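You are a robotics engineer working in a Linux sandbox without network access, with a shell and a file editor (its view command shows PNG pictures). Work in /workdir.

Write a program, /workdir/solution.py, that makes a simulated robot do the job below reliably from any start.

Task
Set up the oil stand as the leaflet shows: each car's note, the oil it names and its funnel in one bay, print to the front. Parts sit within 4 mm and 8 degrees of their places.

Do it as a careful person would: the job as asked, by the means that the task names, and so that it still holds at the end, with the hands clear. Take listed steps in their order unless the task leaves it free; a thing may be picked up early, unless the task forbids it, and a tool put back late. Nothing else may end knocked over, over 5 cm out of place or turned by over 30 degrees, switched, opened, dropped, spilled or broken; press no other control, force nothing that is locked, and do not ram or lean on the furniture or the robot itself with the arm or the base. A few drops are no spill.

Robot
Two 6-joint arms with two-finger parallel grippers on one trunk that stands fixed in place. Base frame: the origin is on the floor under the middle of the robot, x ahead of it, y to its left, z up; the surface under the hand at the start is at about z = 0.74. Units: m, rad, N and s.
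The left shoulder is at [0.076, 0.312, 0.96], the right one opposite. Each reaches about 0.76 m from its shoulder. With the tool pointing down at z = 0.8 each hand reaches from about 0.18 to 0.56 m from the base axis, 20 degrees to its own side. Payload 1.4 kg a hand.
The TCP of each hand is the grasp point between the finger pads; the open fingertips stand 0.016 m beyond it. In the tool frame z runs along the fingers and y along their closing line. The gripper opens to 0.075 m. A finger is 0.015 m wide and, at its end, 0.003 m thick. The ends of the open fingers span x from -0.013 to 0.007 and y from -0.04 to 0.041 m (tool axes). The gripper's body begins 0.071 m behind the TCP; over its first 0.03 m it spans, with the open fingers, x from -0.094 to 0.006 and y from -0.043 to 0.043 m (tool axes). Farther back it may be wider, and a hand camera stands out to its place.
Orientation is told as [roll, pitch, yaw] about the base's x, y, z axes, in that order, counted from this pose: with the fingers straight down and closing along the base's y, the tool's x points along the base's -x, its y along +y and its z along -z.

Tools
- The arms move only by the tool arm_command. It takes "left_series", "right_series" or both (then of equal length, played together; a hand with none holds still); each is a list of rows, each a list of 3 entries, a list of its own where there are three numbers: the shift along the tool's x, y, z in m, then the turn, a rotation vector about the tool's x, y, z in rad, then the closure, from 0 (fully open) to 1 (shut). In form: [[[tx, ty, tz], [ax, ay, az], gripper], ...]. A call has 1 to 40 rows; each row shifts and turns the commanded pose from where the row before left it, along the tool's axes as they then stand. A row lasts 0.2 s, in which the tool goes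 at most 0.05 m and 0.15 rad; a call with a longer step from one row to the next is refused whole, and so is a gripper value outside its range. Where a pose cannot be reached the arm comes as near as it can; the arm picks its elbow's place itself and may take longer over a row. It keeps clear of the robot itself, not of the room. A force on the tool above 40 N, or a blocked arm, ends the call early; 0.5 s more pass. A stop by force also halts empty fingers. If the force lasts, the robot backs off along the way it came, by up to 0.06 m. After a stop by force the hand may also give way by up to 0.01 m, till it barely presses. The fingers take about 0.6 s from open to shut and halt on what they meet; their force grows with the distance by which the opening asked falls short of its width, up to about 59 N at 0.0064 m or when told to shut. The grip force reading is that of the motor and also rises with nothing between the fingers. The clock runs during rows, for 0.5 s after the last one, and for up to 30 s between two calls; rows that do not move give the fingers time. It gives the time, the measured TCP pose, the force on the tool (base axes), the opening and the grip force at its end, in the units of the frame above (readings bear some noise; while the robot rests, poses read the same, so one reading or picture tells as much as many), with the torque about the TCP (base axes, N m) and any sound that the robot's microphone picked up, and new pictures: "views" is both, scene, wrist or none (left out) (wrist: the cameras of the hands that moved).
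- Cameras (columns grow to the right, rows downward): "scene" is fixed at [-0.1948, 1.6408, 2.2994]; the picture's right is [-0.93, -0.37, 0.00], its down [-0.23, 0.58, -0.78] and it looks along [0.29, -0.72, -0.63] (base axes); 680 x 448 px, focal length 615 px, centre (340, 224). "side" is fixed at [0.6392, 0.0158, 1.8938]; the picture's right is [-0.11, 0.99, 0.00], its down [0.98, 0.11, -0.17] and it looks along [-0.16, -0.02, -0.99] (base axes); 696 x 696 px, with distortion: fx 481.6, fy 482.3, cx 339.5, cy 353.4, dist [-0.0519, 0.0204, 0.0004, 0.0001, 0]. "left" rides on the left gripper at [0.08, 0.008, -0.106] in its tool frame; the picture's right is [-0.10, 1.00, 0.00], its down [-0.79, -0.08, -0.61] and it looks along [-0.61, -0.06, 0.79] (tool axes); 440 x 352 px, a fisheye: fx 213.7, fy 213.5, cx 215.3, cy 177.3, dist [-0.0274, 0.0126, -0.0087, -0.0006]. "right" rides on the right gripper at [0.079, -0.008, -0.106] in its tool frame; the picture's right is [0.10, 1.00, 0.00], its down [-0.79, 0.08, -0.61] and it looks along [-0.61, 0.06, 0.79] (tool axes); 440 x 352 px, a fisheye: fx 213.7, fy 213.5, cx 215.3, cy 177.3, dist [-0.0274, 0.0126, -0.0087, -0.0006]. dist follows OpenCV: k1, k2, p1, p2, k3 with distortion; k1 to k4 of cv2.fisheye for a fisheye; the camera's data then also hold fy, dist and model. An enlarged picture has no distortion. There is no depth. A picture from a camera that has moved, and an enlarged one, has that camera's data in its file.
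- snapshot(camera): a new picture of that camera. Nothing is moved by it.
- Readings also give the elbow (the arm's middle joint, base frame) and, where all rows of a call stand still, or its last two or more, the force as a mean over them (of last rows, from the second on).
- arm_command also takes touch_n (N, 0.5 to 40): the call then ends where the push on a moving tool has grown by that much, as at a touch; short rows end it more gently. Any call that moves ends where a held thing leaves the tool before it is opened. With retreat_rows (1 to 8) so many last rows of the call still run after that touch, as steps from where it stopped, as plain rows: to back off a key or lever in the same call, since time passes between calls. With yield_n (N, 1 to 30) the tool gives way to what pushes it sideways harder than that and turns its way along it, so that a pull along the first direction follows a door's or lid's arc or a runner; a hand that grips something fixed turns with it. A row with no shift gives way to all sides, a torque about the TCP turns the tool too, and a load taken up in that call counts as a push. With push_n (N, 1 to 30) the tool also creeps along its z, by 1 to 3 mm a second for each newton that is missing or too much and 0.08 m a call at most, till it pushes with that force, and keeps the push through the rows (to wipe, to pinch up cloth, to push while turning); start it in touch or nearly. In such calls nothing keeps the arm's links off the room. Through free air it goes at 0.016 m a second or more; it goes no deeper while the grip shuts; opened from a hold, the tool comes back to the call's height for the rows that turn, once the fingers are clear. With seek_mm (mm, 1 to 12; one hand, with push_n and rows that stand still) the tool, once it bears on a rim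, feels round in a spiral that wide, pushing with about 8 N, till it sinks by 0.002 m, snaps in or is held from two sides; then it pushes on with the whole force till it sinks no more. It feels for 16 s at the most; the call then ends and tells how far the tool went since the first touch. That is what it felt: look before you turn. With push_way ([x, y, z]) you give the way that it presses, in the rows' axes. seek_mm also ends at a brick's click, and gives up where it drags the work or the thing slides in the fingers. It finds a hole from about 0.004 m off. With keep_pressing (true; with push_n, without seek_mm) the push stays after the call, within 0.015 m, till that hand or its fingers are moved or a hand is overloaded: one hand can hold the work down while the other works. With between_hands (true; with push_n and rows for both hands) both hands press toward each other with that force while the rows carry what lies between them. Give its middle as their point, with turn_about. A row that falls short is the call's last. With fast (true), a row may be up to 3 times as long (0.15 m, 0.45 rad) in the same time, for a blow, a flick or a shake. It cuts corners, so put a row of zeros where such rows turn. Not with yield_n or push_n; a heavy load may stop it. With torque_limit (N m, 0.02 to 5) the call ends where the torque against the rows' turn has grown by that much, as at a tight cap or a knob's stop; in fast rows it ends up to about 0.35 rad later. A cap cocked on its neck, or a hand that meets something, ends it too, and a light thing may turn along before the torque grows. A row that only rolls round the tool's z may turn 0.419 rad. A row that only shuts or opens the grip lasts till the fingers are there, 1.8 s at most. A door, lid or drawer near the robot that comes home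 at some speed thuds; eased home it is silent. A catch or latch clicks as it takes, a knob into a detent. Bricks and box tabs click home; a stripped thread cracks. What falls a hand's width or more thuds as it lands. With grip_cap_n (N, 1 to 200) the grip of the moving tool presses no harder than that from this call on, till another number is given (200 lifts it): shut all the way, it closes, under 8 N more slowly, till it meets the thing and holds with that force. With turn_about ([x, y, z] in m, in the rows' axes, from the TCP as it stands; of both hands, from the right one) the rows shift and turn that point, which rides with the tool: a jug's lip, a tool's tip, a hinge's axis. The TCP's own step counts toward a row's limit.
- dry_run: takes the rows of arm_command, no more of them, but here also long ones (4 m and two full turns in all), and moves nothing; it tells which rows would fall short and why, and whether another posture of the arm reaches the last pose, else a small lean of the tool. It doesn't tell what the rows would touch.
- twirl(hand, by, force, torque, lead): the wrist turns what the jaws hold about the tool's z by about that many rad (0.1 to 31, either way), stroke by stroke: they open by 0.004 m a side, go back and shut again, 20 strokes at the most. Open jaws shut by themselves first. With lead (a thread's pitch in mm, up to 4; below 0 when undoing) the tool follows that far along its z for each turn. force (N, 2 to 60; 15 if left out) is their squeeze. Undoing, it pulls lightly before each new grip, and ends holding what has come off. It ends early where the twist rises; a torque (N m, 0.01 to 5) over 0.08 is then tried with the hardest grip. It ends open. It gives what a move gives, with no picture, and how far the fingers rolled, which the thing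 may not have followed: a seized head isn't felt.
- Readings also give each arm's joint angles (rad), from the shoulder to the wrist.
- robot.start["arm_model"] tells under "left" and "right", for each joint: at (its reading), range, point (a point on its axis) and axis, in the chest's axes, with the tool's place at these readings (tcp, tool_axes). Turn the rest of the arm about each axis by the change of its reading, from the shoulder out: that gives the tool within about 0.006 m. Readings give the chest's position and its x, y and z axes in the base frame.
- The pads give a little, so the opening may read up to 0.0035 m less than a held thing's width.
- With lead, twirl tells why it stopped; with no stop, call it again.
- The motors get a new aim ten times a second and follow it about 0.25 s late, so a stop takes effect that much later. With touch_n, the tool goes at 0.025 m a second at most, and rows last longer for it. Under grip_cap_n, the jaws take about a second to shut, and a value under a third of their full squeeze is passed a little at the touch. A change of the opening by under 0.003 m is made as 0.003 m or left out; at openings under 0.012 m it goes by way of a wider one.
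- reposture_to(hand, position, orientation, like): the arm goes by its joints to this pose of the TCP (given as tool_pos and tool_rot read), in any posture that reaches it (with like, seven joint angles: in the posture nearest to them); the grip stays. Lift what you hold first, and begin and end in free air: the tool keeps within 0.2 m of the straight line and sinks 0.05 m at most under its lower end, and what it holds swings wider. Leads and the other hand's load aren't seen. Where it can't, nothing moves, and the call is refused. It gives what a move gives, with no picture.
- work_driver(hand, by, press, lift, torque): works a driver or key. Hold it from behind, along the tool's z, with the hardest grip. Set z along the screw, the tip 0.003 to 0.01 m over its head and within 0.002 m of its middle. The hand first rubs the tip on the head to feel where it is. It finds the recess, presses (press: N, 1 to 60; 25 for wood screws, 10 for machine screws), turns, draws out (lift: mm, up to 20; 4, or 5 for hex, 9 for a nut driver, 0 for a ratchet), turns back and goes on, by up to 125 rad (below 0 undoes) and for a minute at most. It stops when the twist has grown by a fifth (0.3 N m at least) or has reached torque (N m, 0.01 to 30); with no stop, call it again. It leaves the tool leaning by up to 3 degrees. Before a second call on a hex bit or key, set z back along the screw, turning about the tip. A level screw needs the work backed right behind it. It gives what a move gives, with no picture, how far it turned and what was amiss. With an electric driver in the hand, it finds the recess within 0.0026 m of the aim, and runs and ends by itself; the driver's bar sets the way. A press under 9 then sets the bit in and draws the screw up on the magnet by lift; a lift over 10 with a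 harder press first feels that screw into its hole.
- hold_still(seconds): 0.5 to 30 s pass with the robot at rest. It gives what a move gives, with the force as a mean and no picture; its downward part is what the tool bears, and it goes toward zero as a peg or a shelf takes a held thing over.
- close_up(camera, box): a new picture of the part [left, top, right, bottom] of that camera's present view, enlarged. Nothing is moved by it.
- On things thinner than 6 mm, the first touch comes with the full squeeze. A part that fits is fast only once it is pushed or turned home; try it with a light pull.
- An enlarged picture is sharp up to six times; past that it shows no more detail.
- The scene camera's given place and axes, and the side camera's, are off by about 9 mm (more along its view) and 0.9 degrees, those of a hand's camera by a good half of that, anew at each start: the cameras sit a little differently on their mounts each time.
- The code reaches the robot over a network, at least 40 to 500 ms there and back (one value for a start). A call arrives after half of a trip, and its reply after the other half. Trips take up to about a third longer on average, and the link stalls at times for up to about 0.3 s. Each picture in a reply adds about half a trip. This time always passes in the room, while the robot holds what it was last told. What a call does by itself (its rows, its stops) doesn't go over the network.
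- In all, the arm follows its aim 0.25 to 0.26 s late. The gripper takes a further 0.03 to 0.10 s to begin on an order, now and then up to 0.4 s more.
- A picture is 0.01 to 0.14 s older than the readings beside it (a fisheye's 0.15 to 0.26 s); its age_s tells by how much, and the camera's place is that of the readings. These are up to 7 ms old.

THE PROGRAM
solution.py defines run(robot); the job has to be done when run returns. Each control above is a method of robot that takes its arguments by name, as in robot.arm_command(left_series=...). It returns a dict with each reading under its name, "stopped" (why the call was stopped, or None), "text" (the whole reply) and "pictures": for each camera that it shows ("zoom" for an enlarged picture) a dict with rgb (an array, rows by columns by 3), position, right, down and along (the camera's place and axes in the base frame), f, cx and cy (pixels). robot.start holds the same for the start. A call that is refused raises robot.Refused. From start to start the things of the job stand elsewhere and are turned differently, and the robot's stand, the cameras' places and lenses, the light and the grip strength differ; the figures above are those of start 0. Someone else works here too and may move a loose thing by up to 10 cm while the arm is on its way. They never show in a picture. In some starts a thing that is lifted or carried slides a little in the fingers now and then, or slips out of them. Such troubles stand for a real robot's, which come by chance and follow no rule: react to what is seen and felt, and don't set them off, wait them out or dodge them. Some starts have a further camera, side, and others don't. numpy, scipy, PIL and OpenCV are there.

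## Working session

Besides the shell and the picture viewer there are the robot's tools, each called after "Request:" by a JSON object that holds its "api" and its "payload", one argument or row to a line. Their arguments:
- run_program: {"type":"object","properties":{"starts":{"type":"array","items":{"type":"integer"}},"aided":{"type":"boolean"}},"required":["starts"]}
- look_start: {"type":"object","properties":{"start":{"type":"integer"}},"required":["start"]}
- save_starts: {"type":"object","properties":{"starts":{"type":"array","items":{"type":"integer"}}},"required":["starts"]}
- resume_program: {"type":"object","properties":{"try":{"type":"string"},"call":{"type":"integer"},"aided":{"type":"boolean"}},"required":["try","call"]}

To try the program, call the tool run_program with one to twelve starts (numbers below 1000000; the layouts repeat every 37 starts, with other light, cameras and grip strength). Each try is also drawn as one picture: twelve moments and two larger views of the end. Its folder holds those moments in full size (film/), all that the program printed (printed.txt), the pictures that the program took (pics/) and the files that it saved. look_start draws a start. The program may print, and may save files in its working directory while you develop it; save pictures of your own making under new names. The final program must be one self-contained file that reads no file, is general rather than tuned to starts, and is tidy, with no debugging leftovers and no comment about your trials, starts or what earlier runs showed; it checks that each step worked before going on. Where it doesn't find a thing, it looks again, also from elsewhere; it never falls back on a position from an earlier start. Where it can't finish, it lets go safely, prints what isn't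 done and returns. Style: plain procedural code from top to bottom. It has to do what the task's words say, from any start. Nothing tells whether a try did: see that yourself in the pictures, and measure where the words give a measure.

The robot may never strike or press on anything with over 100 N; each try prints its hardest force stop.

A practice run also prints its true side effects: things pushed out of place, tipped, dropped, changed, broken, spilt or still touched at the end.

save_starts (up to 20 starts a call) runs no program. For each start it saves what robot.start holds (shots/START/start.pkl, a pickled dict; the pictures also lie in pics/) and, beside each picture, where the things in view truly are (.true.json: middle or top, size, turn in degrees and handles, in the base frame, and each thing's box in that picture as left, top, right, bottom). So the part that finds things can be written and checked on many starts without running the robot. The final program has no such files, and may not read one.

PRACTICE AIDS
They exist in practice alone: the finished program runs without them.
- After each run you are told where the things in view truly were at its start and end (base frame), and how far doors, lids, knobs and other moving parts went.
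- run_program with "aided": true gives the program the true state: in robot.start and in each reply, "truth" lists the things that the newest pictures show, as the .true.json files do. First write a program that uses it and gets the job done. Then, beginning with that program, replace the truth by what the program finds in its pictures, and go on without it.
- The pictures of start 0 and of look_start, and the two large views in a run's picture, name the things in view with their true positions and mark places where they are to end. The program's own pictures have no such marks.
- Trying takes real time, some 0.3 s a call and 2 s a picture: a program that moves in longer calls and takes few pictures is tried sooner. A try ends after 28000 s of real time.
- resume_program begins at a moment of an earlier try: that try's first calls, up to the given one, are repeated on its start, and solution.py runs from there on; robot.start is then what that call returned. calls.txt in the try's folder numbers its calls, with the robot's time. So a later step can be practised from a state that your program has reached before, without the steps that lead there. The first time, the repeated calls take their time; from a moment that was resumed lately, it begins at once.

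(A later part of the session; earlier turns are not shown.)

```bash
cd /workdir && cat p_find.py p_grasp.py
```

```text
# ---------------------------------------------------------------- finding things

UPRIGHT = ("tray", "rail", "bottle")
SURE = 0.35
LYING_FUNNEL = shift(vec(0, 0.1, 0.0044)) @ turn(X, np.pi / 2 - 0.165) @ turn(Z, np.pi)
RACK_SLOTS = [shift(vec(x, 0, 4) * MM) for x in (-42, 0, 42)]


def new_things():
    """The parts in the leaflet's order with their places, and then the other loose things."""
    def thing(name, form, place=None, rest=np.eye(4)):
        goal = None if place is None else shift(vec(*place) * MM)
        return SimpleNamespace(name=name, kind=name.split()[-1], form=form, goal=goal, rests=[rest],
                               T=None, in_hand=None, setbacks=[])
    things = [thing("drip tray", tray_shape(), (RAIL_X, 0, PLATE)), thing("funnel rail", rail_shape(), (RAIL_X, 0, POST_TOP))]
    things += [thing(f"{c} funnel", funnel_shape(c), (RAIL_X, y, 33), LYING_FUNNEL) for c, y in BAY.items()]
    things += [thing(f"{body} bottle", bottle_shape(body, c), (POCKET_X, y, PLATE))
               for body, (c, y) in zip(("grey", "blue", "green"), BAY.items())]
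    things += [thing(f"{c} note", note_shape(c.replace("orange", "brown")), (SLOT_X, y, PLATE)) for c, y in BAY.items()]
    things += [thing("note rack", rack_shape()), thing("red bottle", bottle_shape("red", "red"))]
    return {t.name: t for t in things}


def on_bench(points, margin=0.0):
    x, y = points[..., 0], points[..., 1]
    inside = np.minimum.reduce([x + 0.285, 0.325 - y, (0.46 + x - y) * 0.707, y + 0.42, 0.4 - x])
    return (inside > margin) & ((x < 0.2 - margin) | (np.abs(y + 0.01) > 0.21 + margin))


def bench_grid(pitch, height=0.0):
    points = np.c_[tuple(mesh(np.arange(-0.28, 0.33, pitch), np.arange(-0.42, 0.33, pitch), [height]))]
    return points[on_bench(points)]


def middle_of(thing, T):
    return apply(T, thing.form["skin"].mean(0)[None])[..., 0, :]


def judged(thing, pics, found):
    """A fit with its match, which tells how well edges and colours agree."""
    found.match = found.met * min(found.count / 30, 1) * np.clip(likeness(pics, thing.form["marks"], found.T[None])[0] / 0.6, 0, 1)
    return found


def refine(job, thing, pics, T, slide=0.004, swing=0.06):
    """Fit a thing that rests on something level."""
    spread = vec(slide, slide, 1e-4, 1e-3, 1e-3, swing)
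    return judged(thing, pics, fit(pics, thing.form, T, spread, shift(middle_of(thing, T)), scenery(job, thing)))


def search(job, thing, pics, spots):
    """The best fit of a thing that lies on the bench over one of the spots."""
    tints, fits = thing.form["marks"], []
    spots = spots[gaps(scenery(job, thing)[1:], np.insert(spots + 0.005 * Z, 3, 0, axis=1)) > 0]
    for rest in thing.rests:
        core = tints[np.argsort(np.linalg.norm(apply(rest, tints[:, :3])[:, :2], axis=1) + (tints[:, 4] < 0))[:8]]
        near = spots[np.argsort(-likeness(pics, core, shift(spots) @ rest))[:220]]
        poses = (shift(near)[:, None] @ turn(Z, np.arange(0, 2 * np.pi, np.pi / 15)) @ rest).reshape(-1, 4, 4)
        score = likeness(pics, tints[::len(tints) // 40 + 1], poses)
        for _ in range(3):
            T = poses[score.argmax()]
            score[np.linalg.norm(middle_of(thing, poses) - middle_of(thing, T), axis=1) < 0.03] = -1
            T = home_in(pics, tints, T, vec(0.007, 0.007, 0, 0, 0, 0.2), shift(middle_of(thing, T)), 120)
            fits.append(refine(job, thing, pics, T, 0.006, 0.3))
            if fits[-1].match > 0.45:
                break
    best = max(fits, key=lambda found: found.match)
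    if thing.kind == "bottle":
        best = max((refine(job, thing, pics, best.T @ turn(Z, k * np.pi / 3), 0.004, 0.4) for k in range(6)),
                   key=lambda found: found.met + 0.03 * np.clip(label_votes(job, thing, pics, found.T), -2, 2))
    return best


def shown_tone(job, thing, pic, points, tone):
    """The tone at those of a thing's points that show in a picture."""
    uv = project(pic, points)[None]
    shown = (sample(pic.free, uv)[0] > 0) & ~blocked(points, pic.T[:3, 3], scenery(job, thing), 0.003)
    return tone_of(pic, sample(pic.rgb, uv)[0, shown], np.array(tone))


def label_votes(job, bottle, pics, T):
    """Evidence that a bottle's label is where the pose T has it (above zero) or on its other side."""
    patch, votes = np.c_[tuple(mesh([-21], np.linspace(-13, 13, 5), np.linspace(36, 86, 8)))] * MM, 0.0
    for pic in pics:
        for sign, face in ((1, T), (-1, T @ turn(Z, np.pi))):
            facing = -unit(pic.T[:3, 3] - apply(face, patch).mean(0)) @ face[:3, 0]
            bare = shown_tone(job, bottle, pic, apply(face, patch), bottle.form["marks"][0, 3])
            if facing > 0.25 and len(bare) > 12:
                votes += sign * facing * len(bare) / len(patch) * np.clip(1 - 2.5 * np.median(bare), -1, 1)
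    return votes


def survey(job):
    """Pictures of the whole bench, taken by both hands."""
    pics, points = [], bench_grid(0.05, 0.03)
    for arm in job.arms.values():
        rise(job, arm)
    for arm in job.arms.values():
        for other in job.arms.values():
            park(job, other)
        pics.append(find_stand(job, arm))
        for _ in range(5):
            pics.append(look_at(job, arm, points[points[:, 1] * SIDE[arm.hand] > -0.12], pics))
    for pic in pics:
        place_picture(job.arms[pic.hand], pic, best_tool(job.arms[pic.hand], pic))
    return pics


def turned_to_tab(funnel, pics, T):
    """A funnel's pose, turned about its axis to where its colour shows beyond its rim."""
    cones = [apply(T, np.vstack([hoop(*section, 4) for section in pair]) * MM) for pair in zip(FUNNEL, FUNNEL[1:])]
    poses = T @ turn(Z, np.radians(np.arange(0, 360, 1.5)))
    points, weights, score = apply(poses, TAB), np.where(np.abs(TAB[:, 0]) < 0.006, 1 / 15, -1 / 24), 0
    for pic in pics:
        uv = project(pic, points)
        tone = np.clip(tone_of(pic, sample(pic.rgb, uv), funnel.form["marks"][0, 3]), 0, 1)
        score += (tone * sample(blot(pic, cones, 1).free, uv)) @ weights * 0.2 / np.linalg.norm(points[0, 0] - pic.T[:3, 3])
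    score = sum(np.roll(score, k) for k in range(-3, 4)) / 7 * (points[:, :, 2].min(1) > 0)
    return poses[score.argmax()] if score.max() > 0.2 else T


def in_holder(thing, T):
    """Whether a thing at T sits in the stand or, if it is a note, in the rack."""
    return thing.kind == "note" or np.all(np.abs(middle_of(thing, T)[:2]) < (0.085, 0.135))


def measure(job, thing, pics, T):
    """Fit a thing that rests near the pose T."""
    level = not in_holder(thing, T)
    spread = vec(0.004, 0.004, 1e-4, 1e-3, 1e-3, 0.06) if level else vec(0.003, 0.003, 0.003, 0.04, 0.04, 0.06)
    about, fits = shift(middle_of(thing, T)), []
    while len(fits) < 3 and not (fits and fits[-1].match > 0.6):
        guess = home_in(pics, thing.form["marks"], T, len(fits) * spread, about) if fits else T
        fits.append(judged(thing, pics, fit(pics, thing.form, guess, spread, about, scenery(job, thing))))
    return max(fits, key=lambda found: found.match + 0.05 * (found is fits[0]))


def upright_and_ahead(thing, T):
    """The one of the two like poses of a two-faced thing that is nearer to its pose in the stand."""
    return T @ turn(Z, np.pi) if thing.kind in ("tray", "rail", "rack") and T[0, 0] < 0 else T


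def find(job, thing, pics):
    """Find a thing in these pictures and, as long as that is not sure, in new ones from other sides."""
    pics, spots = list(pics), bench_grid(0.008)
    for looks in range(9):
        fits = [measure(job, thing, pics, thing.T)] if pics and thing.T is not None else []
        if pics and not (fits and fits[0].match > SURE):
            fits.append(search(job, thing, pics, spots))
        found = max(fits, key=lambda f: f.match, default=SimpleNamespace(match=0.0))
        note("find", thing, found if fits else None)
        job.searching = found.match < SURE
        if found.match > SURE / 2:
            points = apply(found.T, thing.form["skin"][::5])
            if not job.searching and sum(in_view(pic, pic.T, points).mean() for pic in pics) > 1 - 0.1 * looks:
                thing.T = turned_to_tab(thing, pics, found.T) if thing.kind == "funnel" else upright_and_ahead(thing, found.T)
                return
        else:
            points = bench_grid(0.04, 0.03)
            if thing.T is not None and looks < 4:
                points = points[np.argsort(np.linalg.norm(points - middle_of(thing, thing.T), axis=1))[:25]]
        side = points[:, 1].mean() - job.trunk[1, 3] + (0.1 if looks % 2 else -0.1)
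        pics.append(look_at(job, job.arms["left" if side > 0 else "right"], points, pics, thing))
    raise Setback(f"the {thing.name} is not to be found")


def find_all(job):
    pics, things = survey(job), job.things
    loose = [t for kind in ("bottle", "funnel", "rack", "rail", "tray") for t in things.values() if t.kind == kind]
    for thing in loose:
        found = search(job, thing, pics, bench_grid(0.008))
        thing.T = found.T if found.match > SURE / 2 else None
    for thing in loose:
        if thing.T is not None or thing.name != "red bottle":
            find(job, thing, pics)
    slots = things["note rack"].T @ np.array(RACK_SLOTS)
    for thing in things.values():
        if thing.kind == "note":
            tints = thing.form["marks"]
            thing.T = slots[likeness(pics, tints[tints[:, 4] > 0], slots).argmax()]
    job.pics = pics


# ---------------------------------------------------------------- choosing grasps


def grasps(points, yaws, leans, pad):
    """Tool poses, closing level, that put a point of the pads on one of the given points; and a cost for each."""
    points = vec(*points) * MM
    index, yaw, lean = mesh(range(len(points)), np.radians(yaws), np.radians(leans))
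    at = points[index.astype(int)]
    poses = shift(at) @ turn(Z, yaw) @ turn(Y, -lean) @ pose(DOWN) @ shift(-vec(*pad) * MM)
    return poses, 0.4 * lean ** 2 + 400 * at[:, 1] ** 2


def side_grasps(walls, offsets, tip_height, leans):
    """Grasps that close along a thing's x, with the lowest corner of the fingertips at a height."""
    poses, costs = grasps([(x, y, tip_height) for x in walls for y in offsets], (-90, 90), leans, (1.2, 0, 16))
    return shift(0.0062 * np.abs(poses[:, 2, :1]) * Z) @ poses, costs


def hooks():
    """Poses of the shut fingers in the rail's middle hole, and a cost for each."""
    tilt, yaw = mesh(np.radians(range(0, 41, 10)), np.radians(range(0, 360, 15)))
    return shift(0.004 * Z) @ turn(Y, tilt) @ turn(Z, yaw) @ pose(DOWN) @ shift(-FINGER_TIP * Z), 2 * tilt ** 2


def leanings(hinge, *degrees):
    """Ways to let a thing go leaning toward the robot, about an edge at x = hinge; and a cost for each."""
    return shift(hinge * MM * X) @ turn(Y, -np.radians(degrees)) @ shift(-hinge * MM * X), 0.25 * np.arange(len(degrees)) ** 2


def handling(options, width, wide, release, force, entry=0, settings=None):
    """A way to hold a thing: its width in the fingers, their opening on the way to it and on letting go, their
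    force, how deep it sits in its place, and the poses in which it may be let go there (none: it is not lifted)."""
    return SimpleNamespace(grasps=options[0], costs=options[1], width=width * MM, wide=wide * MM, release=release * MM,
                           force=force, entry=entry * MM, settings=settings)


ROLLS = np.radians(np.arange(-150, 181, 30))
RIM_GRASPS = grasps([(0, 0, 140.5)], range(0, 360, 10), range(-75, 91, 5), (-2, 0, 4))
CARRYING = {
    "tray": handling(side_grasps((-23.5, 23.5), range(-40, 41, 10), 9, range(-30, 46, 5)), 2.5, 16, 6, 40, 18, leanings(-24.5, 0, 3, 6)),
    "rail": handling(side_grasps((0,), range(-60, 61, 10), 2.5, range(-30, 51, 5)), 40, 54, 50, 50, 17, leanings(-7, 0, 4, 8, 12)),
    "funnel": handling(RIM_GRASPS, 56, 73, 66, 15, 88, (turn(Z, ROLLS), 0.6 * np.abs(ROLLS))),
    "bottle": handling(grasps([(0, 0, 137)], range(0, 360, 10), range(-16, 81, 8), (-0.5, 0, 7)), 30, 52, 42, 45, 18, leanings(0, 0)),
    "note": handling(side_grasps((0,), (0, -10, 10), 36, range(-30, 51, 5)), 2, 18, 8, 30, 11, leanings(0, 6.5)),
}
TWISTING, DRAGGING = handling(RIM_GRASPS, 56, 73, 66, 10), handling(hooks(), 0, 0, 0, 10)
STAND_OFF, LIFT, EXTRA_MOVE = 0.045, 0.022, 3.0


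def clear_height(thing, hold, T):
    """How far a thing is lifted from T."""
    return LIFT + hold.entry * in_holder(thing, T) if hold.settings else 0.0


def reach_costs(arm, hold, T, height):
    """Postures at each grasp, backed off from it and lifted, and their cost by the joints' ranges."""
    tools = T[..., None, :, :] @ hold.grasps
    q, slack = joints_for(arm, np.array([tools, tools @ shift(-STAND_OFF * Z), shift(height * Z) @ tools]))
    slack = slack.min(0)
    return q, np.where(slack > 0.035, 2.5 * np.exp(-np.maximum(slack, 0) / 0.12), np.inf)


def grasp_costs(job, thing, hold, T, opening):
    """The cost of every grasp of a thing at T, for one hand after the other. It is infinite where there is no room."""
    height, bodies, result = clear_height(thing, hold, T), scenery(job, thing), []
    loose, tight = hand_balls(opening), hand_balls(hold.width)
    tips = loose[:, 2] > -0.025
    lifted = gaps(bodies, skin_balls(thing, shift(height * Z) @ T)).min() if height else FAR
    for arm in job.arms.values():
        q, costs = reach_costs(arm, hold, T, height)
        ok, least = np.flatnonzero(np.isfinite(costs)), np.full(len(costs), lifted)
        for way, own, give, others in ((1, loose[~tips], 0, [(T, thing.form["solids"])]), (2, tight[~tips], 0, []), (1, loose[tips], 0.002, [])):
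            for t in (0, 1, 0.5):
                gap = room(arm, q[0, ok] * (1 - t) + q[way, ok] * t, bodies + others, own)
                least[ok] = np.minimum(least[ok], 4 * (gap + give) if give else gap)
                ok = ok[least[ok] > 0]
        result.append(costs + np.where(least > 0, 2.5 * np.exp(-np.maximum(least, 0) / 0.005), np.inf))
    return np.concatenate(result)


def own_costs(job, thing, hold):
    """The cost of every grasp in itself, for one hand after the other. Grasps like those that went wrong cost more."""
    costs = {hand: hold.costs.copy() for hand in job.arms}
    for move in thing.setbacks:
        far, angle = apart(move.grasp, hold.grasps)
        costs[move.arm.hand] += np.exp(-(far / 0.02) ** 2 - (angle / 0.3) ** 2)
    return np.concatenate(list(costs.values()))


def new_move(job, thing, hold, k, target, cost):
    arm = list(job.arms.values())[k // len(hold.grasps)]
    return SimpleNamespace(thing=thing, hold=hold, arm=arm, grasp=hold.grasps[k % len(hold.grasps)], target=target, cost=cost)


def setting_costs(job, thing, hold):
    """For every grasp, the cost of setting a thing into its place, and the pose in which it is let go."""
    poses = thing.goal @ hold.settings[0]
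    costs = np.array([grasp_costs(job, thing, hold, T, hold.release) for T in poses]) + hold.settings[1][:, None]
    return costs.min(0), poses[costs.argmin(0)]


def are_free(job, thing, poses, margin):
    """Which of these poses on the bench have room for the thing."""
    skin = skin_balls(thing, poses)[:, ::3]
    return on_bench(skin, 0.75 * margin).all(1) & (gaps(scenery(job, thing)[1:], skin).min(1) > margin)


def free_stops(job, thing):
    """Poses in which a thing can be set down on the bench for a while."""
    spots = bench_grid(0.045)
    spots = spots[(spots[:, 0] < 0.12) & (spots[:, 1] > -0.3)]
    poses = (shift(spots)[:, None] @ turn(Z, np.arange(0, 2 * np.pi, np.pi / 6))).reshape(-1, 4, 4)
    return poses[are_free(job, thing, poses, 0.02)]


def plan_carry(job, thing, later=None):
    """The next move of a thing on its way to its place. Its cost is infinite where there is no way.

    If no grasp serves for the whole way, it goes by way of one or two stops. With `later`, the job as it
    will stand at the thing's turn, it is only brought to a stop from which it can go on then."""
    hold = CARRYING[thing.kind]
    here, own = grasp_costs(job, thing, hold, thing.T, hold.wide), own_costs(job, thing, hold)
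    there, settings = setting_costs(later or job, thing, hold)
    direct = here + own + there + (np.inf if later else 0)
    stops = free_stops(job, thing) if direct.min() > EXTRA_MOVE + 1 and thing.kind in UPRIGHT else []
    if len(stops) and np.isfinite(here.min() + there.min()):
        via = np.hstack([reach_costs(arm, hold, stops, LIFT)[1] for arm in job.arms.values()])
        via += 1.5 * np.linalg.norm(stops[:, :2, 3] - (-0.17, 0), axis=1)[:, None]
        checked = set()
        for _ in range(60):
            last = EXTRA_MOVE + (via + own + there).min(1)
            onward = via + last[:, None]
            earlier = EXTRA_MOVE + (via + own + onward.min(0)).min(1)
            total = here + own + via + np.minimum(last, earlier)[:, None]
            first, k = np.unravel_index(total.argmin(), total.shape)
            if total.min() >= direct.min():
                break
            second = first if last[first] <= earlier[first] else onward[:, (via[first] + own + onward.min(0)).argmin()].argmin()
            if checked >= {first, second}:
                return new_move(job, thing, hold, k, stops[first], total.min())
            for stop in {first, second} - checked:
                for scene in filter(None, (job, later)):
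                    via[stop] = np.maximum(via[stop], grasp_costs(scene, thing, hold, stops[stop], hold.wide))
                checked.add(stop)
    k = direct.argmin()
    return new_move(job, thing, hold, k, settings[k], direct[k])


def plan_slide(job, thing, hold, path, rest):
    """The move that slides a thing along a path of poses as far as pays, given the cost of the rest from each."""
    costs = np.maximum.accumulate([grasp_costs(job, thing, hold, T, hold.wide) for T in path])
    costs = (costs + own_costs(job, thing, hold) + np.array(rest)[:, None])[1:]
    i, k = np.unravel_index(costs.argmin(), costs.shape)
    return new_move(job, thing, hold, k, path[i + 1], costs[i, k])


def plan_twist(job, funnel):
    """The move that turns a funnel in its hole, as far toward its proper turn as one grasp allows."""
    angle = rotvec(inv(funnel.T) @ funnel.goal)[2]
    angles = np.linspace(0, angle, 2 + int(abs(angle) / 0.25))
    return plan_slide(job, funnel, TWISTING, funnel.T @ turn(Z, angles), 3 * np.sqrt(np.abs(angle - angles)))


def plan_drag(job, rail):
    """The move that draws the rail over the bench, away from the robot, to where it can be gripped."""
    hold, moves = CARRYING["rail"], []
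    onward = own_costs(job, rail, hold) + setting_costs(job, rail, hold)[0]
    for way in (X, unit(X + Y), unit(X - Y)):
        path = shift(np.arange(0, 0.1, 0.012)[:, None] * way) @ rail.T
        free = np.minimum.accumulate(np.r_[True, are_free(job, rail, path[1:], 0.004)])
        rest = [(grasp_costs(job, rail, hold, T, hold.wide) + onward).min() if ok else np.inf for T, ok in zip(path, free)]
        moves.append(plan_slide(job, rail, DRAGGING, path, rest))
    return min(moves, key=lambda move: move.cost)


def foresee(job, count):
    """The job as it will stand when so many parts are set."""
    things = [SimpleNamespace(**{**vars(t), "T": t.goal}) if i < count else t for i, t in enumerate(job.things.values())]
    return SimpleNamespace(**{**vars(job), "things": {t.name: t for t in things}})


def plan_clearing(job, part):
    """The move that takes a bottle aside which would be in this part's way or hard to get at after it, or None."""
    def cost(scene, thing, T):
        hold = CARRYING[thing.kind]
        return grasp_costs(scene, thing, hold, T, hold.wide).min()

    things, names = list(job.things.values()), list(job.things)
    now = names.index(part.name)
    for i, bottle in enumerate(things):
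        if i > now and bottle.kind == "bottle" and bottle.goal is not None:
            without = SimpleNamespace(**{**vars(job), "things": {t.name: t for t in things if t is not bottle}})
            before, after, last = (cost(foresee(job, count), bottle, bottle.T) for count in (now, now + 1, i))
            if last > 1.2 and after > before + 0.3 or any(cost(job, part, T) > cost(without, part, T) + 0.8 for T in (part.T, part.goal)):
                move = plan_carry(job, bottle, foresee(job, i))
                if np.isfinite(move.cost):
                    return move
    return None


def next_move(job, part):
    if part.kind == "funnel" and np.linalg.norm(apply(inv(part.goal) @ part.T, vec(0, 0, 0.085)[None]) - 0.085 * Z) < 0.006:
        return plan_twist(job, part)
    move = plan_clearing(job, part) or plan_carry(job, part)
    if move.thing.kind == "rail" and move.cost > EXTRA_MOVE and not in_holder(part, part.T):
        drag = plan_drag(job, part)
        return drag if drag.cost + 0.5 < move.cost else move
    return move
```

```bash
cd /workdir && cat d_base.py d_a.py d_b.py t_dev.py t3.py; ls runs
```

```text
import pickle,time,sys,traceback,copy
np.set_printoptions(precision=1,suppress=True,linewidth=190)
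DBG=SimpleNamespace(calls=0,truth={},S=None,job=None,log=[],clock=0,reply=None)
def mmdeg(T):
    d=unstep(T); return np.concatenate([d[...,:3]*1e3,np.degrees(d[...,3:])],-1)
class Spy:
    def __init__(s,r): s.r=r; s.start=r.start; s.Refused=r.Refused; s.take(r.start)
    def take(s,rep):
        for t in rep.get('truth',None) or []: DBG.truth[t['name']]=dict(t,at=DBG.calls)
        if DBG.S is None and 'orange oil note' in DBG.truth:
            n=DBG.truth['orange oil note']['centre']; DBG.S=vec(n[0]+0.0255,n[1]-0.215,0.74)
        DBG.clock=rep.get('clock',DBG.clock); DBG.reply=rep
    def __getattr__(s,k):
        def f(**kw):
            rep=getattr(s.r,k)(**kw); DBG.calls+=1; s.take(rep)
            if rep.get('stopped'): print('   STOP call',DBG.calls,rep['stopped'])
            return rep
        return f
def true_of(thing):
    w=thing.name.split()
    n={'note':w[0]+' oil note','bottle':'small %s oil bottle'%w[0],'funnel':'small '+thing.name}.get(thing.kind,thing.name)
    t=DBG.truth.get(n)
    if t is None or DBG.S is None: return ''
    return 'true %s yaw %.0f tilt %s%s'%((vec(*t['centre'])-DBG.S)*1e3,t['yaw'],t.get('tilt',0),'' if t['at']>=DBG.calls-1 else ' OLD')
def centre_of(thing,T):
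    p=apply(T,thing.form['skin']); return (p.min(0)+p.max(0))/2*1e3
def note(tag,thing,found=None,arm=None,tool=None):
    out='%3d %5.0f %-9s %-13s'%(DBG.calls,DBG.clock,tag,thing.name)
    if found is not None:
        out+=' m %.2f/%.2f/%d at %s r %s'%(found.match,found.met,found.count,centre_of(thing,found.T),mmdeg(found.T)[3:])
        if arm is not None: out+=' d %s stand %.2f'%(mmdeg(inv(arm.pic.tool)@found.T@inv(thing.in_hand)),arm.pic.met)
        out+=' '+true_of(thing)
    if tool is not None:
        T=tool_at(arm,arm.q); out+=' miss %s %s w %.1f F %s g %.0f'%((T-tool)[:3,3]*1e3,mmdeg(T@inv(tool))[3:],arm.width*1e3,vec(*DBG.reply[arm.hand+'_contact_force']),DBG.reply[arm.hand+'_grasp_force'])
    print(out)
    if found is not None:
        pic=max((a.pic for a in DBG.job.arms.values()),key=lambda p:p.n)
        DBG.log.append((tag,thing.name,found.T,thing.T,pic,{k:t.T for k,t in DBG.job.things.items()},true_of(thing)))
_look=look
def look(job,arm):
    p=_look(job,arm); p.n=DBG.calls; return p
def save(job,name):
    pickle.dump({k:v for k,v in vars(job).items() if k!='robot'}|dict(calls=DBG.calls,S=DBG.S),open(name,'wb'))
def show(m):
    G=m.grasp; t=m.thing
    k='twist' if m.hold is TWISTING else 'drag' if m.hold is DRAGGING else 'stop' if not in_holder(t,m.target) else 'set'
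    print('PLAN call %d %s %s cost %.1f'%(DBG.calls,t.name,k,m.cost),m.arm.hand,'yaw %.0f lean %.0f y %.0f'%(np.degrees(np.arctan2(-G[0,1],G[1,1])),np.degrees(np.arcsin(-G[2,0])),apply(G,vec(0,0,.016)[None])[0,1]*1e3),'to',mmdeg(m.target))
    DBG.states[DBG.calls]=pickle.dumps(slim(DBG.job))
DBG.states={}
def slim(job):
    d={k:v for k,v in vars(job).items() if k not in('robot','pics','move')}
    d['things']={k:SimpleNamespace(**{**vars(t),'form':None,'setbacks':[]}) for k,t in job.things.items()}
    return d|dict(calls=DBG.calls,S=DBG.S)
def restore(job,path,call):
    d=pickle.loads(pickle.load(open(path,'rb'))[call]); DBG.S=d.pop('S'); DBG.calls=d.pop('calls')
    for k,t in d['things'].items(): t.form=job.things[k].form
    vars(job).update(d)
_send=send
DBG.moves=[]
def send(job,arm,poses,**o):
    q0=aimed_joints(arm)
    try: return _send(job,arm,poses,**o)
    finally: DBG.moves.append((DBG.calls,arm.hand,inverse(arm.hand,np.array(poses))[0],q0,arm.q,arm.held and arm.held.name,arm.sag))
def finish(job):
    pickle.dump(DBG.log,open('log.pkl','wb')); pickle.dump(DBG.moves,open('moves.pkl','wb')); pickle.dump(DBG.states,open('states.pkl','wb')); pickle.dump(getattr(job,'pics',None),open('survey_pics.pkl','wb'))

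_glide=glide
def glide(job,arm,*stops,**o):
    _glide(job,arm,*stops,**o)
    if DBG.verbose: print('      glide',DBG.calls,(tool_at(arm,arm.q)-stops[-1])[:3,3]*1e3,np.degrees(arm.sag).round(2).tolist())
DBG.verbose=False
def run(robot):
    job=DBG.job=new_job(Spy(robot))
    try:
        find_all(job)
        for t in job.things.values():
            if t.goal is not None: set_part(job,t)
        for a in job.arms.values(): park(job,a)
    except Exception: traceback.print_exc(file=sys.stdout)
    finish(job)
    print('.\n'*1)
np.set_printoptions(precision=2,suppress=True,linewidth=190)
def run(robot):
    job=DBG.job=new_job(Spy(robot)); out=[]
    for arm in job.arms.values(): rise(job,arm)
    for hand,q0 in (('right',(25,44,44,68,27,68)),('left',(-28,0,120,48,-13,-52))):
        arm=job.arms[hand]; q0=np.radians(q0); T=forward(hand,q0); print(hand,T[:3,3])
        swing(job,arm,[vec(q0[0],-0.1,1.5,1.2,0,0),q0]); send(job,arm,[T])
        def go(tag,P):
            r=send(job,arm,P); out.append((hand,tag,q0,arm.q,(read_pose(r,hand)-T)[:3,3]*1e3))
        def up(*h): return [shift(x*MM*Z)@T for x in h]
        rng=np.random.default_rng(0)
        for i in range(8):
            send(job,arm,[shift(rng.normal(size=3)*.005)@T]); go('above',up(8,16,16,12,8,4,1,0))
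        for i in range(8):
            send(job,arm,[shift(rng.normal(size=3)*.005)@T]); go('above0',up(8,16,16,12,8,4,1,0,0,0,0))
        for i in range(8):
            send(job,arm,[shift(rng.normal(size=3)*.005)@T]); go('slow',up(8,16,16,*np.linspace(15,0,25)))
        for n in (1,2):
          for i in range(8):
            send(job,arm,[shift(rng.normal(size=3)*.005)@T])
            A=np.repeat([(-1)**k*a for k,a in enumerate(np.linspace(2.5,0,11))],n)
            go('dither%d'%n,forward(hand,q0+A[:,None]*PLAY*vec(1,1,-1,1,1,1)))
        for i in range(8): go('tiny',up(0.05,0))
        swing(job,arm,[vec(q0[0],-0.1,1.5,1.2,0,0),parked_joints(arm)])
    pickle.dump(out,open('out.pkl','wb'))
import pickle,glob,json,time,sys
from PIL import Image
np.set_printoptions(precision=2,suppress=True,linewidth=170)
def draw(pic,items=(),scale=2,others=(),mask=False,pts=(),gamma=1):
    im=cv2.resize(pic.rgb,None,fx=scale,fy=scale,interpolation=cv2.INTER_CUBIC)
    if gamma!=1: im=((im/255.)**gamma*255).astype('u1')
    if mask:
        m=cv2.resize(pic.free,im.shape[1::-1],interpolation=cv2.INTER_NEAREST); im[m==0,2]=np.maximum(im[m==0,2],110)
    def dots(uv,col,r=13):
        for u in uv: cv2.circle(im,tuple(np.round(((u+.5)*scale-.5)*16).astype(int).tolist()),r,col,-1,cv2.LINE_AA,4)
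    for form,T,col in items: dots(seen_edges(pic,form,T,others)[1],col)
    for P,col in pts: dots(project(pic,P),col,20)
    return im
def label(im,t):
    cv2.putText(im,t,(3,14),0,0.45,(0,0,0),3);cv2.putText(im,t,(3,14),0,0.45,(255,255,0),1); return im
def sheet(ims,cols=2,out='v/a.png'):
    h=max(i.shape[0] for i in ims);w=max(i.shape[1] for i in ims); cols=min(cols,len(ims))
    o=np.zeros((h*((len(ims)+cols-1)//cols),w*cols,3),'u1')
    for k,i in enumerate(ims): o[h*(k//cols):,w*(k%cols):][:i.shape[0],:i.shape[1]]=i
    Image.fromarray(o).save('/workdir/'+out)
def mmdeg(T):
    d=unstep(T); return np.concatenate([d[...,:3]*1e3,np.degrees(d[...,3:])],-1)
def true_things(tr,S=None):
    if S is None:
        n=tr['orange oil note']['centre']; S=vec(n[0]+0.0255,n[1]-0.215,0.74)
    out={}
    for name,t in tr.items():
        c=vec(*t['centre'])-S; w=name.split()
        if name=='drip tray': k='drip tray'
        elif name=='funnel rail': k='funnel rail'
        elif w[-1]=='note': k=w[0]+' note'
        elif name.endswith('oil bottle'): k=w[1]+' bottle'
        elif w[-1]=='funnel': k=w[1]+' funnel'
        else: continue
        if w[-1]=='funnel':
            sx=0.04*(1 if t['yaw']>90 else -1)*0; ax=unit(vec(0,-0.987,0.16)); T=shift([c[0],-0.163,0.0055])@turn(X,np.pi/2-0.16)@turn(Z,np.pi+(0.3 if t['yaw']>90 else -0.3))
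        else: T=shift(c-t['size'][2]/2*Z)@turn(Z,np.radians(t['yaw']+90))
        out[k]=T
    out['note rack']=shift([-.0255,.215,0]); out['red bottle']=shift([.21,.262,0])
    return out,S
def box_pts(T,s,n=40):
    P=[]
    for ax in range(3):
        for a in (-1,1):
            for b in (-1,1):
                q=np.zeros((n,3)); q[:,ax]=np.linspace(-1,1,n); q[:,(ax+1)%3]=a; q[:,(ax+2)%3]=b; P.append(s[:3]+q*s[3:6])
    return apply(T,np.vstack(P))
def surveys(): return [(d,pickle.load(open(d,'rb'))) for d in sorted(glob.glob('runs/01[12]_start*/survey.pkl'))]
def rect(p,T,us,vs,ax=(1,2),at=0):
    U,V=np.meshgrid(us,vs); P=np.full(U.shape+(3,),float(at)); P[...,ax[0]]=U; P[...,ax[1]]=V
    return cv2.remap(p.rgb,project(p,apply(T,P*MM)).astype('f4'),None,cv2.INTER_CUBIC)
def job_of(D):
    job=SimpleNamespace(arms=D['arms'],things=new_things(),surveyed=True); job.trunk=trunk_pose(job); return job
def ideal(s):
    import truthlib
    tt,S=true_things(truthlib.truth(s)); st=truthlib.start(s)
    job=SimpleNamespace(arms={h:new_arm(st,h) for h in SIDE},things=new_things(),surveyed=True,trunk=shift(-S))
    for a in job.arms.values(): a.model[:3]=AHEAD-S
    for k,T in tt.items(): job.things[k].T=T
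    if len(tt)<13: print('missing',set(job.things)-set(tt))
    return job,S
def gdesc(thing,G):
    return 'yaw %.0f lean %.0f y %.0f'%(np.degrees(np.arctan2(-G[0,1],G[1,1])),np.degrees(np.arcsin(-G[2,0])),apply(G,vec(0,0,.016)[None])[0,1]*1e3)
def why(job,t,T,opening,sel=None):
    K=HANDLING[t.kind]; names=['bench','rig','shelf','leaf','leaf0','leaf2','leaf20','stand','beam']+[o.name for o in job.things.values() if o.T is not None and o is not t]
    for arm in job.arms.values():
        tools=T@K.grasps; h=clear_height(t,T)
        q,sl=joints_for(arm,np.array([tools,tools@shift(-STAND_OFF*Z),shift(h*Z)@tools]))
        for k in range(len(tools)):
            if sel and not sel(K.grasps[k],k): continue
            if sl[:,k].min()<-.15: continue
            b=arm_balls(arm,q[:,k],hand_balls(opening)); g=np.array([gaps([B],b) for B in scenery(job,t)]); tip=np.r_[np.zeros(13,bool),hand_balls(opening)[:,2]>-.025]
            out=''
            for m in (tip,~tip):
                gg=np.where(m,g,1); i=np.unravel_index(gg.argmin(),gg.shape); out+=' | %.1f %s w%d %s'%(gg.min()*1e3,names[i[0]],i[1],i[2] if i[2]<13 else (hand_balls(opening)[i[2]-13]*1e3).round())
            print(arm.hand[0],gdesc(t,K.grasps[k]),'slack',sl[:,k],np.degrees(q[0,k]).round(),out)
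def all_surveys():
    out=[]
    for d,D in surveys():
        job=job_of(D); job.pics=D['pics']
        for k,T in true_things(D['truth'])[0].items(): job.things[k].T=T
        out.append((d,job))
    for d in sorted(glob.glob('runs/*/surveyed.pkl')): out.append((d,SimpleNamespace(**pickle.load(open(d,'rb')))))
    return out
def logs(p,c):
    r,g,b=np.moveaxis(np.log(c/p.bench+.05),-1,0); return np.stack([r-g,b-g,g],-1)
def scene(poses):
    job=SimpleNamespace(things=new_things(),trunk=shift(-AHEAD),searching=False)
    for k,T in poses.items(): job.things[k].T=T
    return job
def cen(t,T): p=apply(T,t.form['skin']); return ((p.min(0)+p.max(0))/2*1e3).round(1)
def load(d): return pickle.load(open(f'runs/{d}/log.pkl','rb'))
def show(s,m,tag=''):
    t=m.thing; G=m.grasp
    k='twist' if m.hold is TWISTING else 'drag' if m.hold is DRAGGING else 'stop' if not in_holder(t,m.target) else 'set'
    return '%s:%s/%s%.1f'%(t.name[:2]+t.kind[0],k,m.arm.hand[0],m.cost)
for s in map(int,sys.argv[1:]) if len(sys.argv)>1 else range(37):
    job,S=ideal(s); job.searching=False; out=[]; t0=time.time()
    for t in job.things.values():
        if t.goal is None: continue
        for n in range(8):
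            far,ang=apart(t.T,t.goal)
            if far<.005 and ang<(.05 if t.kind=='funnel' else .25): break
            m=next_move(job,t); out.append(show(s,m))
            if not np.isfinite(m.cost): break
            m.thing.T=m.target
        t.T=t.goal
    print(s,' '.join(out),'%.0fs'%(time.time()-t0),flush=True)
003_start0
004_start2
005_start17
005_start22
005_start36
005_start8
007_start2
007_start27
007_start6
008_start0
009_start2
009_start6
010_start0
010_start1
011_start0
012_start1
012_start16
012_start17
012_start24
012_start27
012_start3
012_start40
012_start7
013_start0
013_start2
014_start2
015_start2
016_start2
017_start2
018_start0
018_start2
019_start2
020_start2
021_start17
```

```bash
cd /workdir && ls runs/021_start17 runs/021_start17/film && cat runs/021_start17/printed.txt | tail -90 | cut -c1-220
```

```text
runs/021_start17:
calls.txt
film
film.png
log.pkl
moves.pkl
pics
printed.txt
solution.py
states.pkl
survey_pics.pkl

runs/021_start17/film:
00_0s.png
01_26s.png
02_54s.png
03_76s.png
04_125s.png
05_159s.png
06_215s.png
07_294s.png
08_387s.png
09_487s.png
10_624s.png
11_752s.png
 51   174 rubbed    drip tray     miss [ 4.5 -0.8  7.2] [-0.2 -0.8 -0.2] w 2.6 F [ 0.6 -0.7 -1. ] g 38
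 52   175 down      drip tray     miss [ 4.6 -1.9  5.9] [-0.5 -1.3 -0.2] w 2.6 F [ 2.8 -2.2  1.9] g 38
 54   188 rubbed    drip tray     miss [ 5.9 -1.6  6.5] [-0.3 -1.1 -0.1] w 2.6 F [ 0.8 -0.6 -0.1] g 38
 55   189 down      drip tray     miss [ 5.2 -2.4  5.9] [-0.5 -1.3 -0.1] w 2.6 F [ 0.6 -0.2  1.5] g 38
 57   204 rubbed    drip tray     miss [ 6.1 -2.   6.5] [-0.3 -1.  -0.2] w 2.6 F [-0.6  0.6 -0.2] g 38
 58   206 down      drip tray     miss [ 4.9 -2.2  4.9] [-0.4 -1.2 -0.1] w 2.6 F [-3.8  3.5  1.8] g 38
 60   222 rubbed    drip tray     miss [ 6.7 -2.1  5.9] [-0.2 -1.5 -0.3] w 2.6 F [ 2.  -0.9  1. ] g 37
 61   224 down      drip tray     miss [ 7.2 -2.1  5.7] [-0.6 -1.6 -0.1] w 2.6 F [ 1.  -0.8  0.9] g 38
 64   243 rubbed    drip tray     miss [ 6.6 -0.6  6. ] [-0.3 -1.5 -0.1] w 2.6 F [ 0.8 -0.7  0.1] g 38
 66   258 rubbed    drip tray     miss [ 5.4 -0.9  5.8] [-0.3 -1.2 -0.1] w 2.6 F [-1.5  1.1  0.6] g 38
 70   265 find      drip tray     m 0.86/0.86/66 at [56.8 -0.1 26.7] r [-1.4 -1.2  0.2] true [57.5  1.  22. ] yaw -90 tilt 8
 74   288 find      drip tray     m 0.91/0.91/171 at [57.4  0.8 24.7] r [-0.  -5.6  0.3] true [57.5  1.  22. ] yaw -90 tilt 8
PLAN call 74 drip tray set cost 0.7 left yaw -90 lean 5 y -11 to [49.5  0.  10.4  0.   0.   0. ]
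 79   318 pre-grasp drip tray     m 0.84/0.84/77 at [56.8  0.9 26.7] r [-1.4 -5.9  0. ] true [57.5  1.  22. ] yaw -90 tilt 8
 82   324 gripped   drip tray     miss [ 3.  -2.2 -0.5] [-0.4 -0.3  0.2] w 2.3 F [ 0.3 -0.8  1.8] g 37
 84   328 in hand   drip tray     m 0.59/0.71/50 at [52.2  2.2 56. ] r [-1.5 -3.6 -0. ] d [ 0.3 -0.2  1.7  1.3 -0.3 -0.5] stand 0.70 true [52.5  5.  53. ] yaw -90 tilt 4
 86   331 in hand   drip tray     m 0.69/0.83/50 at [49.8 -0.4 59.1] r [ 0.5  0.3 -0.1] d [-0.4 -0.4  0.4  0.7  0.6  0.3] stand 0.71 true [50.5  3.  56. ] yaw -90 tilt 2
 88   336 hover     drip tray     miss [-0.3 -0.1  0.1] [-0.2  0.   0. ] w 2.3 F [ 0.8 -0.9 -0.7] g 36
 89   337 in hand   drip tray     m 0.74/0.89/51 at [49.2 -0.4 44.5] r [-0.3  0.1 -0. ] d [-0.9 -0.1 -0.2  0.1 -0.2  0.1] stand 0.73 true [49.5  4.  42. ] yaw -90 tilt 1
 93   346 hover     drip tray     miss [0.6 0.9 0.9] [ 0.1 -0.2  0. ] w 2.3 F [ 1.3 -1.  -1.6] g 36
 94   347 down      drip tray     miss [-0.7 -0.2 19. ] [-0.4  0.1  0. ] w 2.3 F [ 1.7 -0.6 -2.5] g 36
 95   349 down      drip tray     miss [-0.4 -0.5 14.2] [-0.1  0.1 -0.1] w 2.3 F [-0.4  0.2 -1.4] g 37
 96   350 down      drip tray     miss [0.3 1.4 9.4] [-0.1  0.1  0.2] w 2.3 F [-0.5  0.  -0.3] g 37
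 97   352 down      drip tray     miss [-0.3 -0.5  4.3] [-0.1  0.   0. ] w 2.3 F [0.6 0.1 3.5] g 37
 98   353 down      drip tray     miss [0.5 0.5 4.3] [-0.1 -0.1  0.2] w 2.3 F [-2.3  1.2  3.5] g 37
100   363 rubbed    drip tray     miss [ 0.9 -1.7  5.1] [-0.5 -0.2 -0.1] w 2.3 F [ 0.8 -0.4  0.5] g 36
101   364 down      drip tray     miss [2.2 0.2 4.7] [-0.3 -0.3  0.1] w 2.3 F [ 1.6 -1.4  0.8] g 37
103   376 rubbed    drip tray     miss [ 1.3 -2.   2.7] [-0.5 -0.2 -0.1] w 2.3 F [ 0.8 -1.6  0.3] g 36
104   378 down      drip tray     miss [ 0.7 -1.6  1.6] [-0.3 -0.1 -0.1] w 2.3 F [-1.1  2.1 -0.1] g 36
106   392 rubbed    drip tray     miss [ 0.4 -1.7  1.9] [-0.3  0.2 -0.1] w 2.3 F [ 0.8 -0.5  0.3] g 37
110   398 find      drip tray     m 0.92/0.92/67 at [50.4 -1.9 22.6] r [-1.2 -0.  -0.1] true [50.5  1.  19. ] yaw -90 tilt 0
113   413 find      drip tray     m 0.81/0.81/173 at [51.3  1.3 20.1] r [ 0.6 -6.3  0.2] true [50.5  1.  19. ] yaw -90 tilt 0
PLAN call 113 drip tray set cost 1.7 left yaw -90 lean 15 y -31 to [49.5  0.  11.7  0.  -3.   0. ]
117   433 pre-grasp drip tray     m 0.97/0.97/73 at [51.5  7.6 22.8] r [-1.2 -2.3  0.2] true [50.5  1.  19. ] yaw -90 tilt 0
120   440 gripped   drip tray     miss [-1.1 -1.9  0.1] [0.1 0.4 0.1] w 2.2 F [-0.2  0.1  0.1] g 36
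122   443 in hand   drip tray     m 0.79/0.90/50 at [49.9  6.7 53.4] r [-2.3 -2.5  1.1] d [ 0.7  1.1  2.9 -1.5 -1.2 -0.6] stand 0.64 true [49.5  3.  52. ] yaw -90 tilt 3
124   447 in hand   drip tray     m 0.78/0.89/51 at [55.5 -2.8 67.8] r [-0.2 -5.  -0.1] d [-0.4 -0.6  1.  -0.2  0.7  0.4] stand 0.66 true [55.5 -7.  66. ] yaw -90 tilt 5
128   456 hover     drip tray     miss [ 1.5 -0.1 -0.6] [-0.5 -0.7  0.1] w 2.3 F [ 2.8 -1.6 -2.8] g 36
129   458 in hand   drip tray     m 0.79/0.97/48 at [48.2 -0.6 46.4] r [-1.  -2.8 -0.8] d [-3.4  2.1 -2.3  0.5 -1.   0.6] stand 0.66 true [47.5 -3.  42. ] yaw -90 tilt 4
133   467 hover     drip tray     miss [-3.1  1.9 -5. ] [ 0.8  0.8 -0. ] w 2.3 F [-2.4  1.7 -1.2] g 37
134   469 down      drip tray     miss [-0.7  2.3 16.7] [-0.   0.2  0.3] w 2.3 F [-3.3  0.6 -0.9] g 37
135   470 down      drip tray     miss [-1.5  0.1 14.8] [ 0.3  0.5 -0.1] w 2.2 F [-1.3  1.1 -1. ] g 36
137   487 rubbed    drip tray     miss [0.2 0.  9.6] [-0.1  0.   0. ] w 2.2 F [-0.7  0.5 -0.4] g 36
138   489 down      drip tray     miss [ 0.2 -0.   5.4] [-0.1  0.   0.1] w 2.2 F [-1.1  2.9  1.5] g 36
139   491 down      drip tray     miss [0.2 0.  5.1] [-0.1  0.1  0.1] w 2.2 F [-0.1 -0.1  2.5] g 36
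142   512 rubbed    drip tray     miss [ 1.1 -1.6  5.7] [-0.5 -0.1  0.1] w 2.2 F [-0.6 -0.6 -0.5] g 36
143   513 down      drip tray     miss [ 0.4 -0.7  5.7] [-0.5 -0.3  0.1] w 2.2 F [ 3.  -2.1  2.6] g 36
146   538 rubbed    drip tray     miss [0.3 0.8 2.6] [0.2 0.1 0.1] w 2.2 F [ 0.4  0.2 -1. ] g 36
147   540 down      drip tray     miss [0.3 1.1 2.9] [-0.2 -0.3  0. ] w 2.2 F [ 2.4 -1.5  1.2] g 36
151   571 rubbed    drip tray     miss [1.  0.8 2.2] [ 0.1 -0.3  0.1] w 2.2 F [ 0.   0.6 -0.4] g 36
152   573 down      drip tray     miss [0.7 1.  1.1] [ 0.1 -0.2  0.1] w 2.2 F [-0.5  1.  -0.4] g 37
156   601 rubbed    drip tray     miss [0.1 0.5 3.2] [-0.2 -0.4  0. ] w 2.2 F [-3.   1.8 -1.6] g 36
160   607 find      drip tray     m 0.99/0.99/62 at [49.9  0.5 25.4] r [-1.  -2.7  0.4] true [48.5 -1.  19. ] yaw -90 tilt 0
163   632 find      drip tray     m 0.70/0.70/151 at [48.4 -2.2 21. ] r [ 0.2 -2.5 -0.1] true [48.5 -1.  19. ] yaw -90 tilt 0
PLAN call 163 funnel rail set cost 0.3 left yaw -90 lean 30 y -1 to [ 49.5   0.  108.4   0.    0.    0. ]
167   654 pre-grasp funnel rail   m 0.94/0.94/146 at [-194.     6.6    6. ] r [0.  0.  1.1] true [-195.5    7.     6. ] yaw -89 tilt 0
171   662 gripped   funnel rail   miss [-0.7  0.1 -0.6] [ 0.1  0.1 -0.1] w 39.3 F [-0.2  1.4  0.3] g 45
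173   665 in hand   funnel rail   m 0.92/0.92/106 at [-194.5    8.1   25.7] r [0.6 1.2 1.4] d [-0.6  0.1  0.9  0.5 -0.2 -0.6] stand 0.72 true [-195.5    9.    26. ] yaw -89 tilt 1
175   673 in hand   funnel rail   m 0.81/0.89/106 at [ 48.5   2.5 152.7] r [0.2 0.3 0.4] d [-0.   0.   0.1  0.2 -0.  -0.1] stand 0.61 true [ 48.5   1.  153. ] yaw -90 tilt 0
179   681 hover     funnel rail   miss [-0.3 -0.6 -1.3] [ 0.  -0.1 -0. ] w 39.1 F [-1.  -0.4 -0.5] g 45
180   682 in hand   funnel rail   m 0.90/0.92/106 at [ 50.1   1.1 134.2] r [ 1.  -0.2 -0.1] d [ 1.2 -0.1  2.2  0.1  0.9  0.1] stand 0.65 true [ 50.5   1.  135. ] yaw -90 tilt 1
182   687 hover     funnel rail   miss [-0.2 -0.2  0.1] [ 0.  -0.1 -0.1] w 39.1 F [-3.2  1.4 -1.5] g 44
183   689 down      funnel rail   miss [-0.4  1.2 17.5] [-0.1  0.2  0. ] w 39.1 F [ 0.5  0.1 -1.1] g 44
184   690 down      funnel rail   miss [-0.4 -0.4 12.3] [-0.1  0.  -0. ] w 39.1 F [-0.9  0.7 -1.1] g 44
185   692 down      funnel rail   miss [-0.  -0.5  8.9] [-0.1 -0.1 -0. ] w 39.1 F [ 0.1 -0.2 -1.7] g 44
186   693 down      funnel rail   miss [ 0.3  0.5 -0.3] [-0.1 -0.1  0.1] w 39.1 F [-0.6  0.3  0.7] g 44
190   699 find      funnel rail   m 0.94/0.94/142 at [ 49.4   0.7 113.8] r [-0.1  0.9  0.1] true [ 49.5  -0.  114. ] yaw -90 tilt 0
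194   722 find      funnel rail   m 0.90/0.90/325 at [ 49.6   0.7 114.1] r [ 0.1 -1.   0.1] true [ 49.5  -0.  114. ] yaw -90 tilt 0
PLAN call 194 orange funnel set cost 2.2 right yaw 100 lean 85 y 12 to [ 49.5  78.   33.    0.    0.  -60. ]
198   741 pre-grasp orange funnel m 0.45/0.85/78 at [   9.7 -237.8   31.2] r [  19.2 -107.5  127.7] true [   9.5 -232.    20. ] yaw 33 tilt 81
201   748 gripped   orange funnel miss [-1.6 -0.9 -2.7] [0.2 0.3 0.3] w 53.3 F [ 0.6 -0.2 -0.7] g 10
203   751 in hand   orange funnel m 0.37/0.89/60 at [   9.9 -237.5   51.3] r [  18.7 -108.2  126.7] d [-0.6  0.1  0.3 -0.1  0.9  0.8] stand 0.00 true [  11.5 -232.    43. ] yaw 33 tilt 81
Traceback (most recent call last):
  File "solution.py", line 1535, in run
    if t.goal is not None: set_part(job,t)
                           ~~~~~~~~^^^^^^^
  File "solution.py", line 1451, in set_part
    carry_out(job, move)
    ~~~~~~~~~^^^^^^^^^^^
  File "solution.py", line 1429, in carry_out
    place(job, arm, hold, move.target)
    ~~~~~^^^^^^^^^^^^^^^^^^^^^^^^^^^^^
  File "solution.py", line 1402, in place
    travel(job, arm, joints_for(arm, shift(height * Z) @ target @ inv(thing.in_hand))[0])
    ~~~~~~^^^^^^^^^^^^^^^^^^^^^^^^^^^^^^^^^^^^^^^^^^^^^^^^^^^^^^^^^^^^^^^^^^^^^^^^^^^^^^^
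  File "solution.py", line 854, in travel
    raise Setback(f"no free way for the {arm.hand} arm")
<run_path>.Setback: no free way for the right arm
.
```

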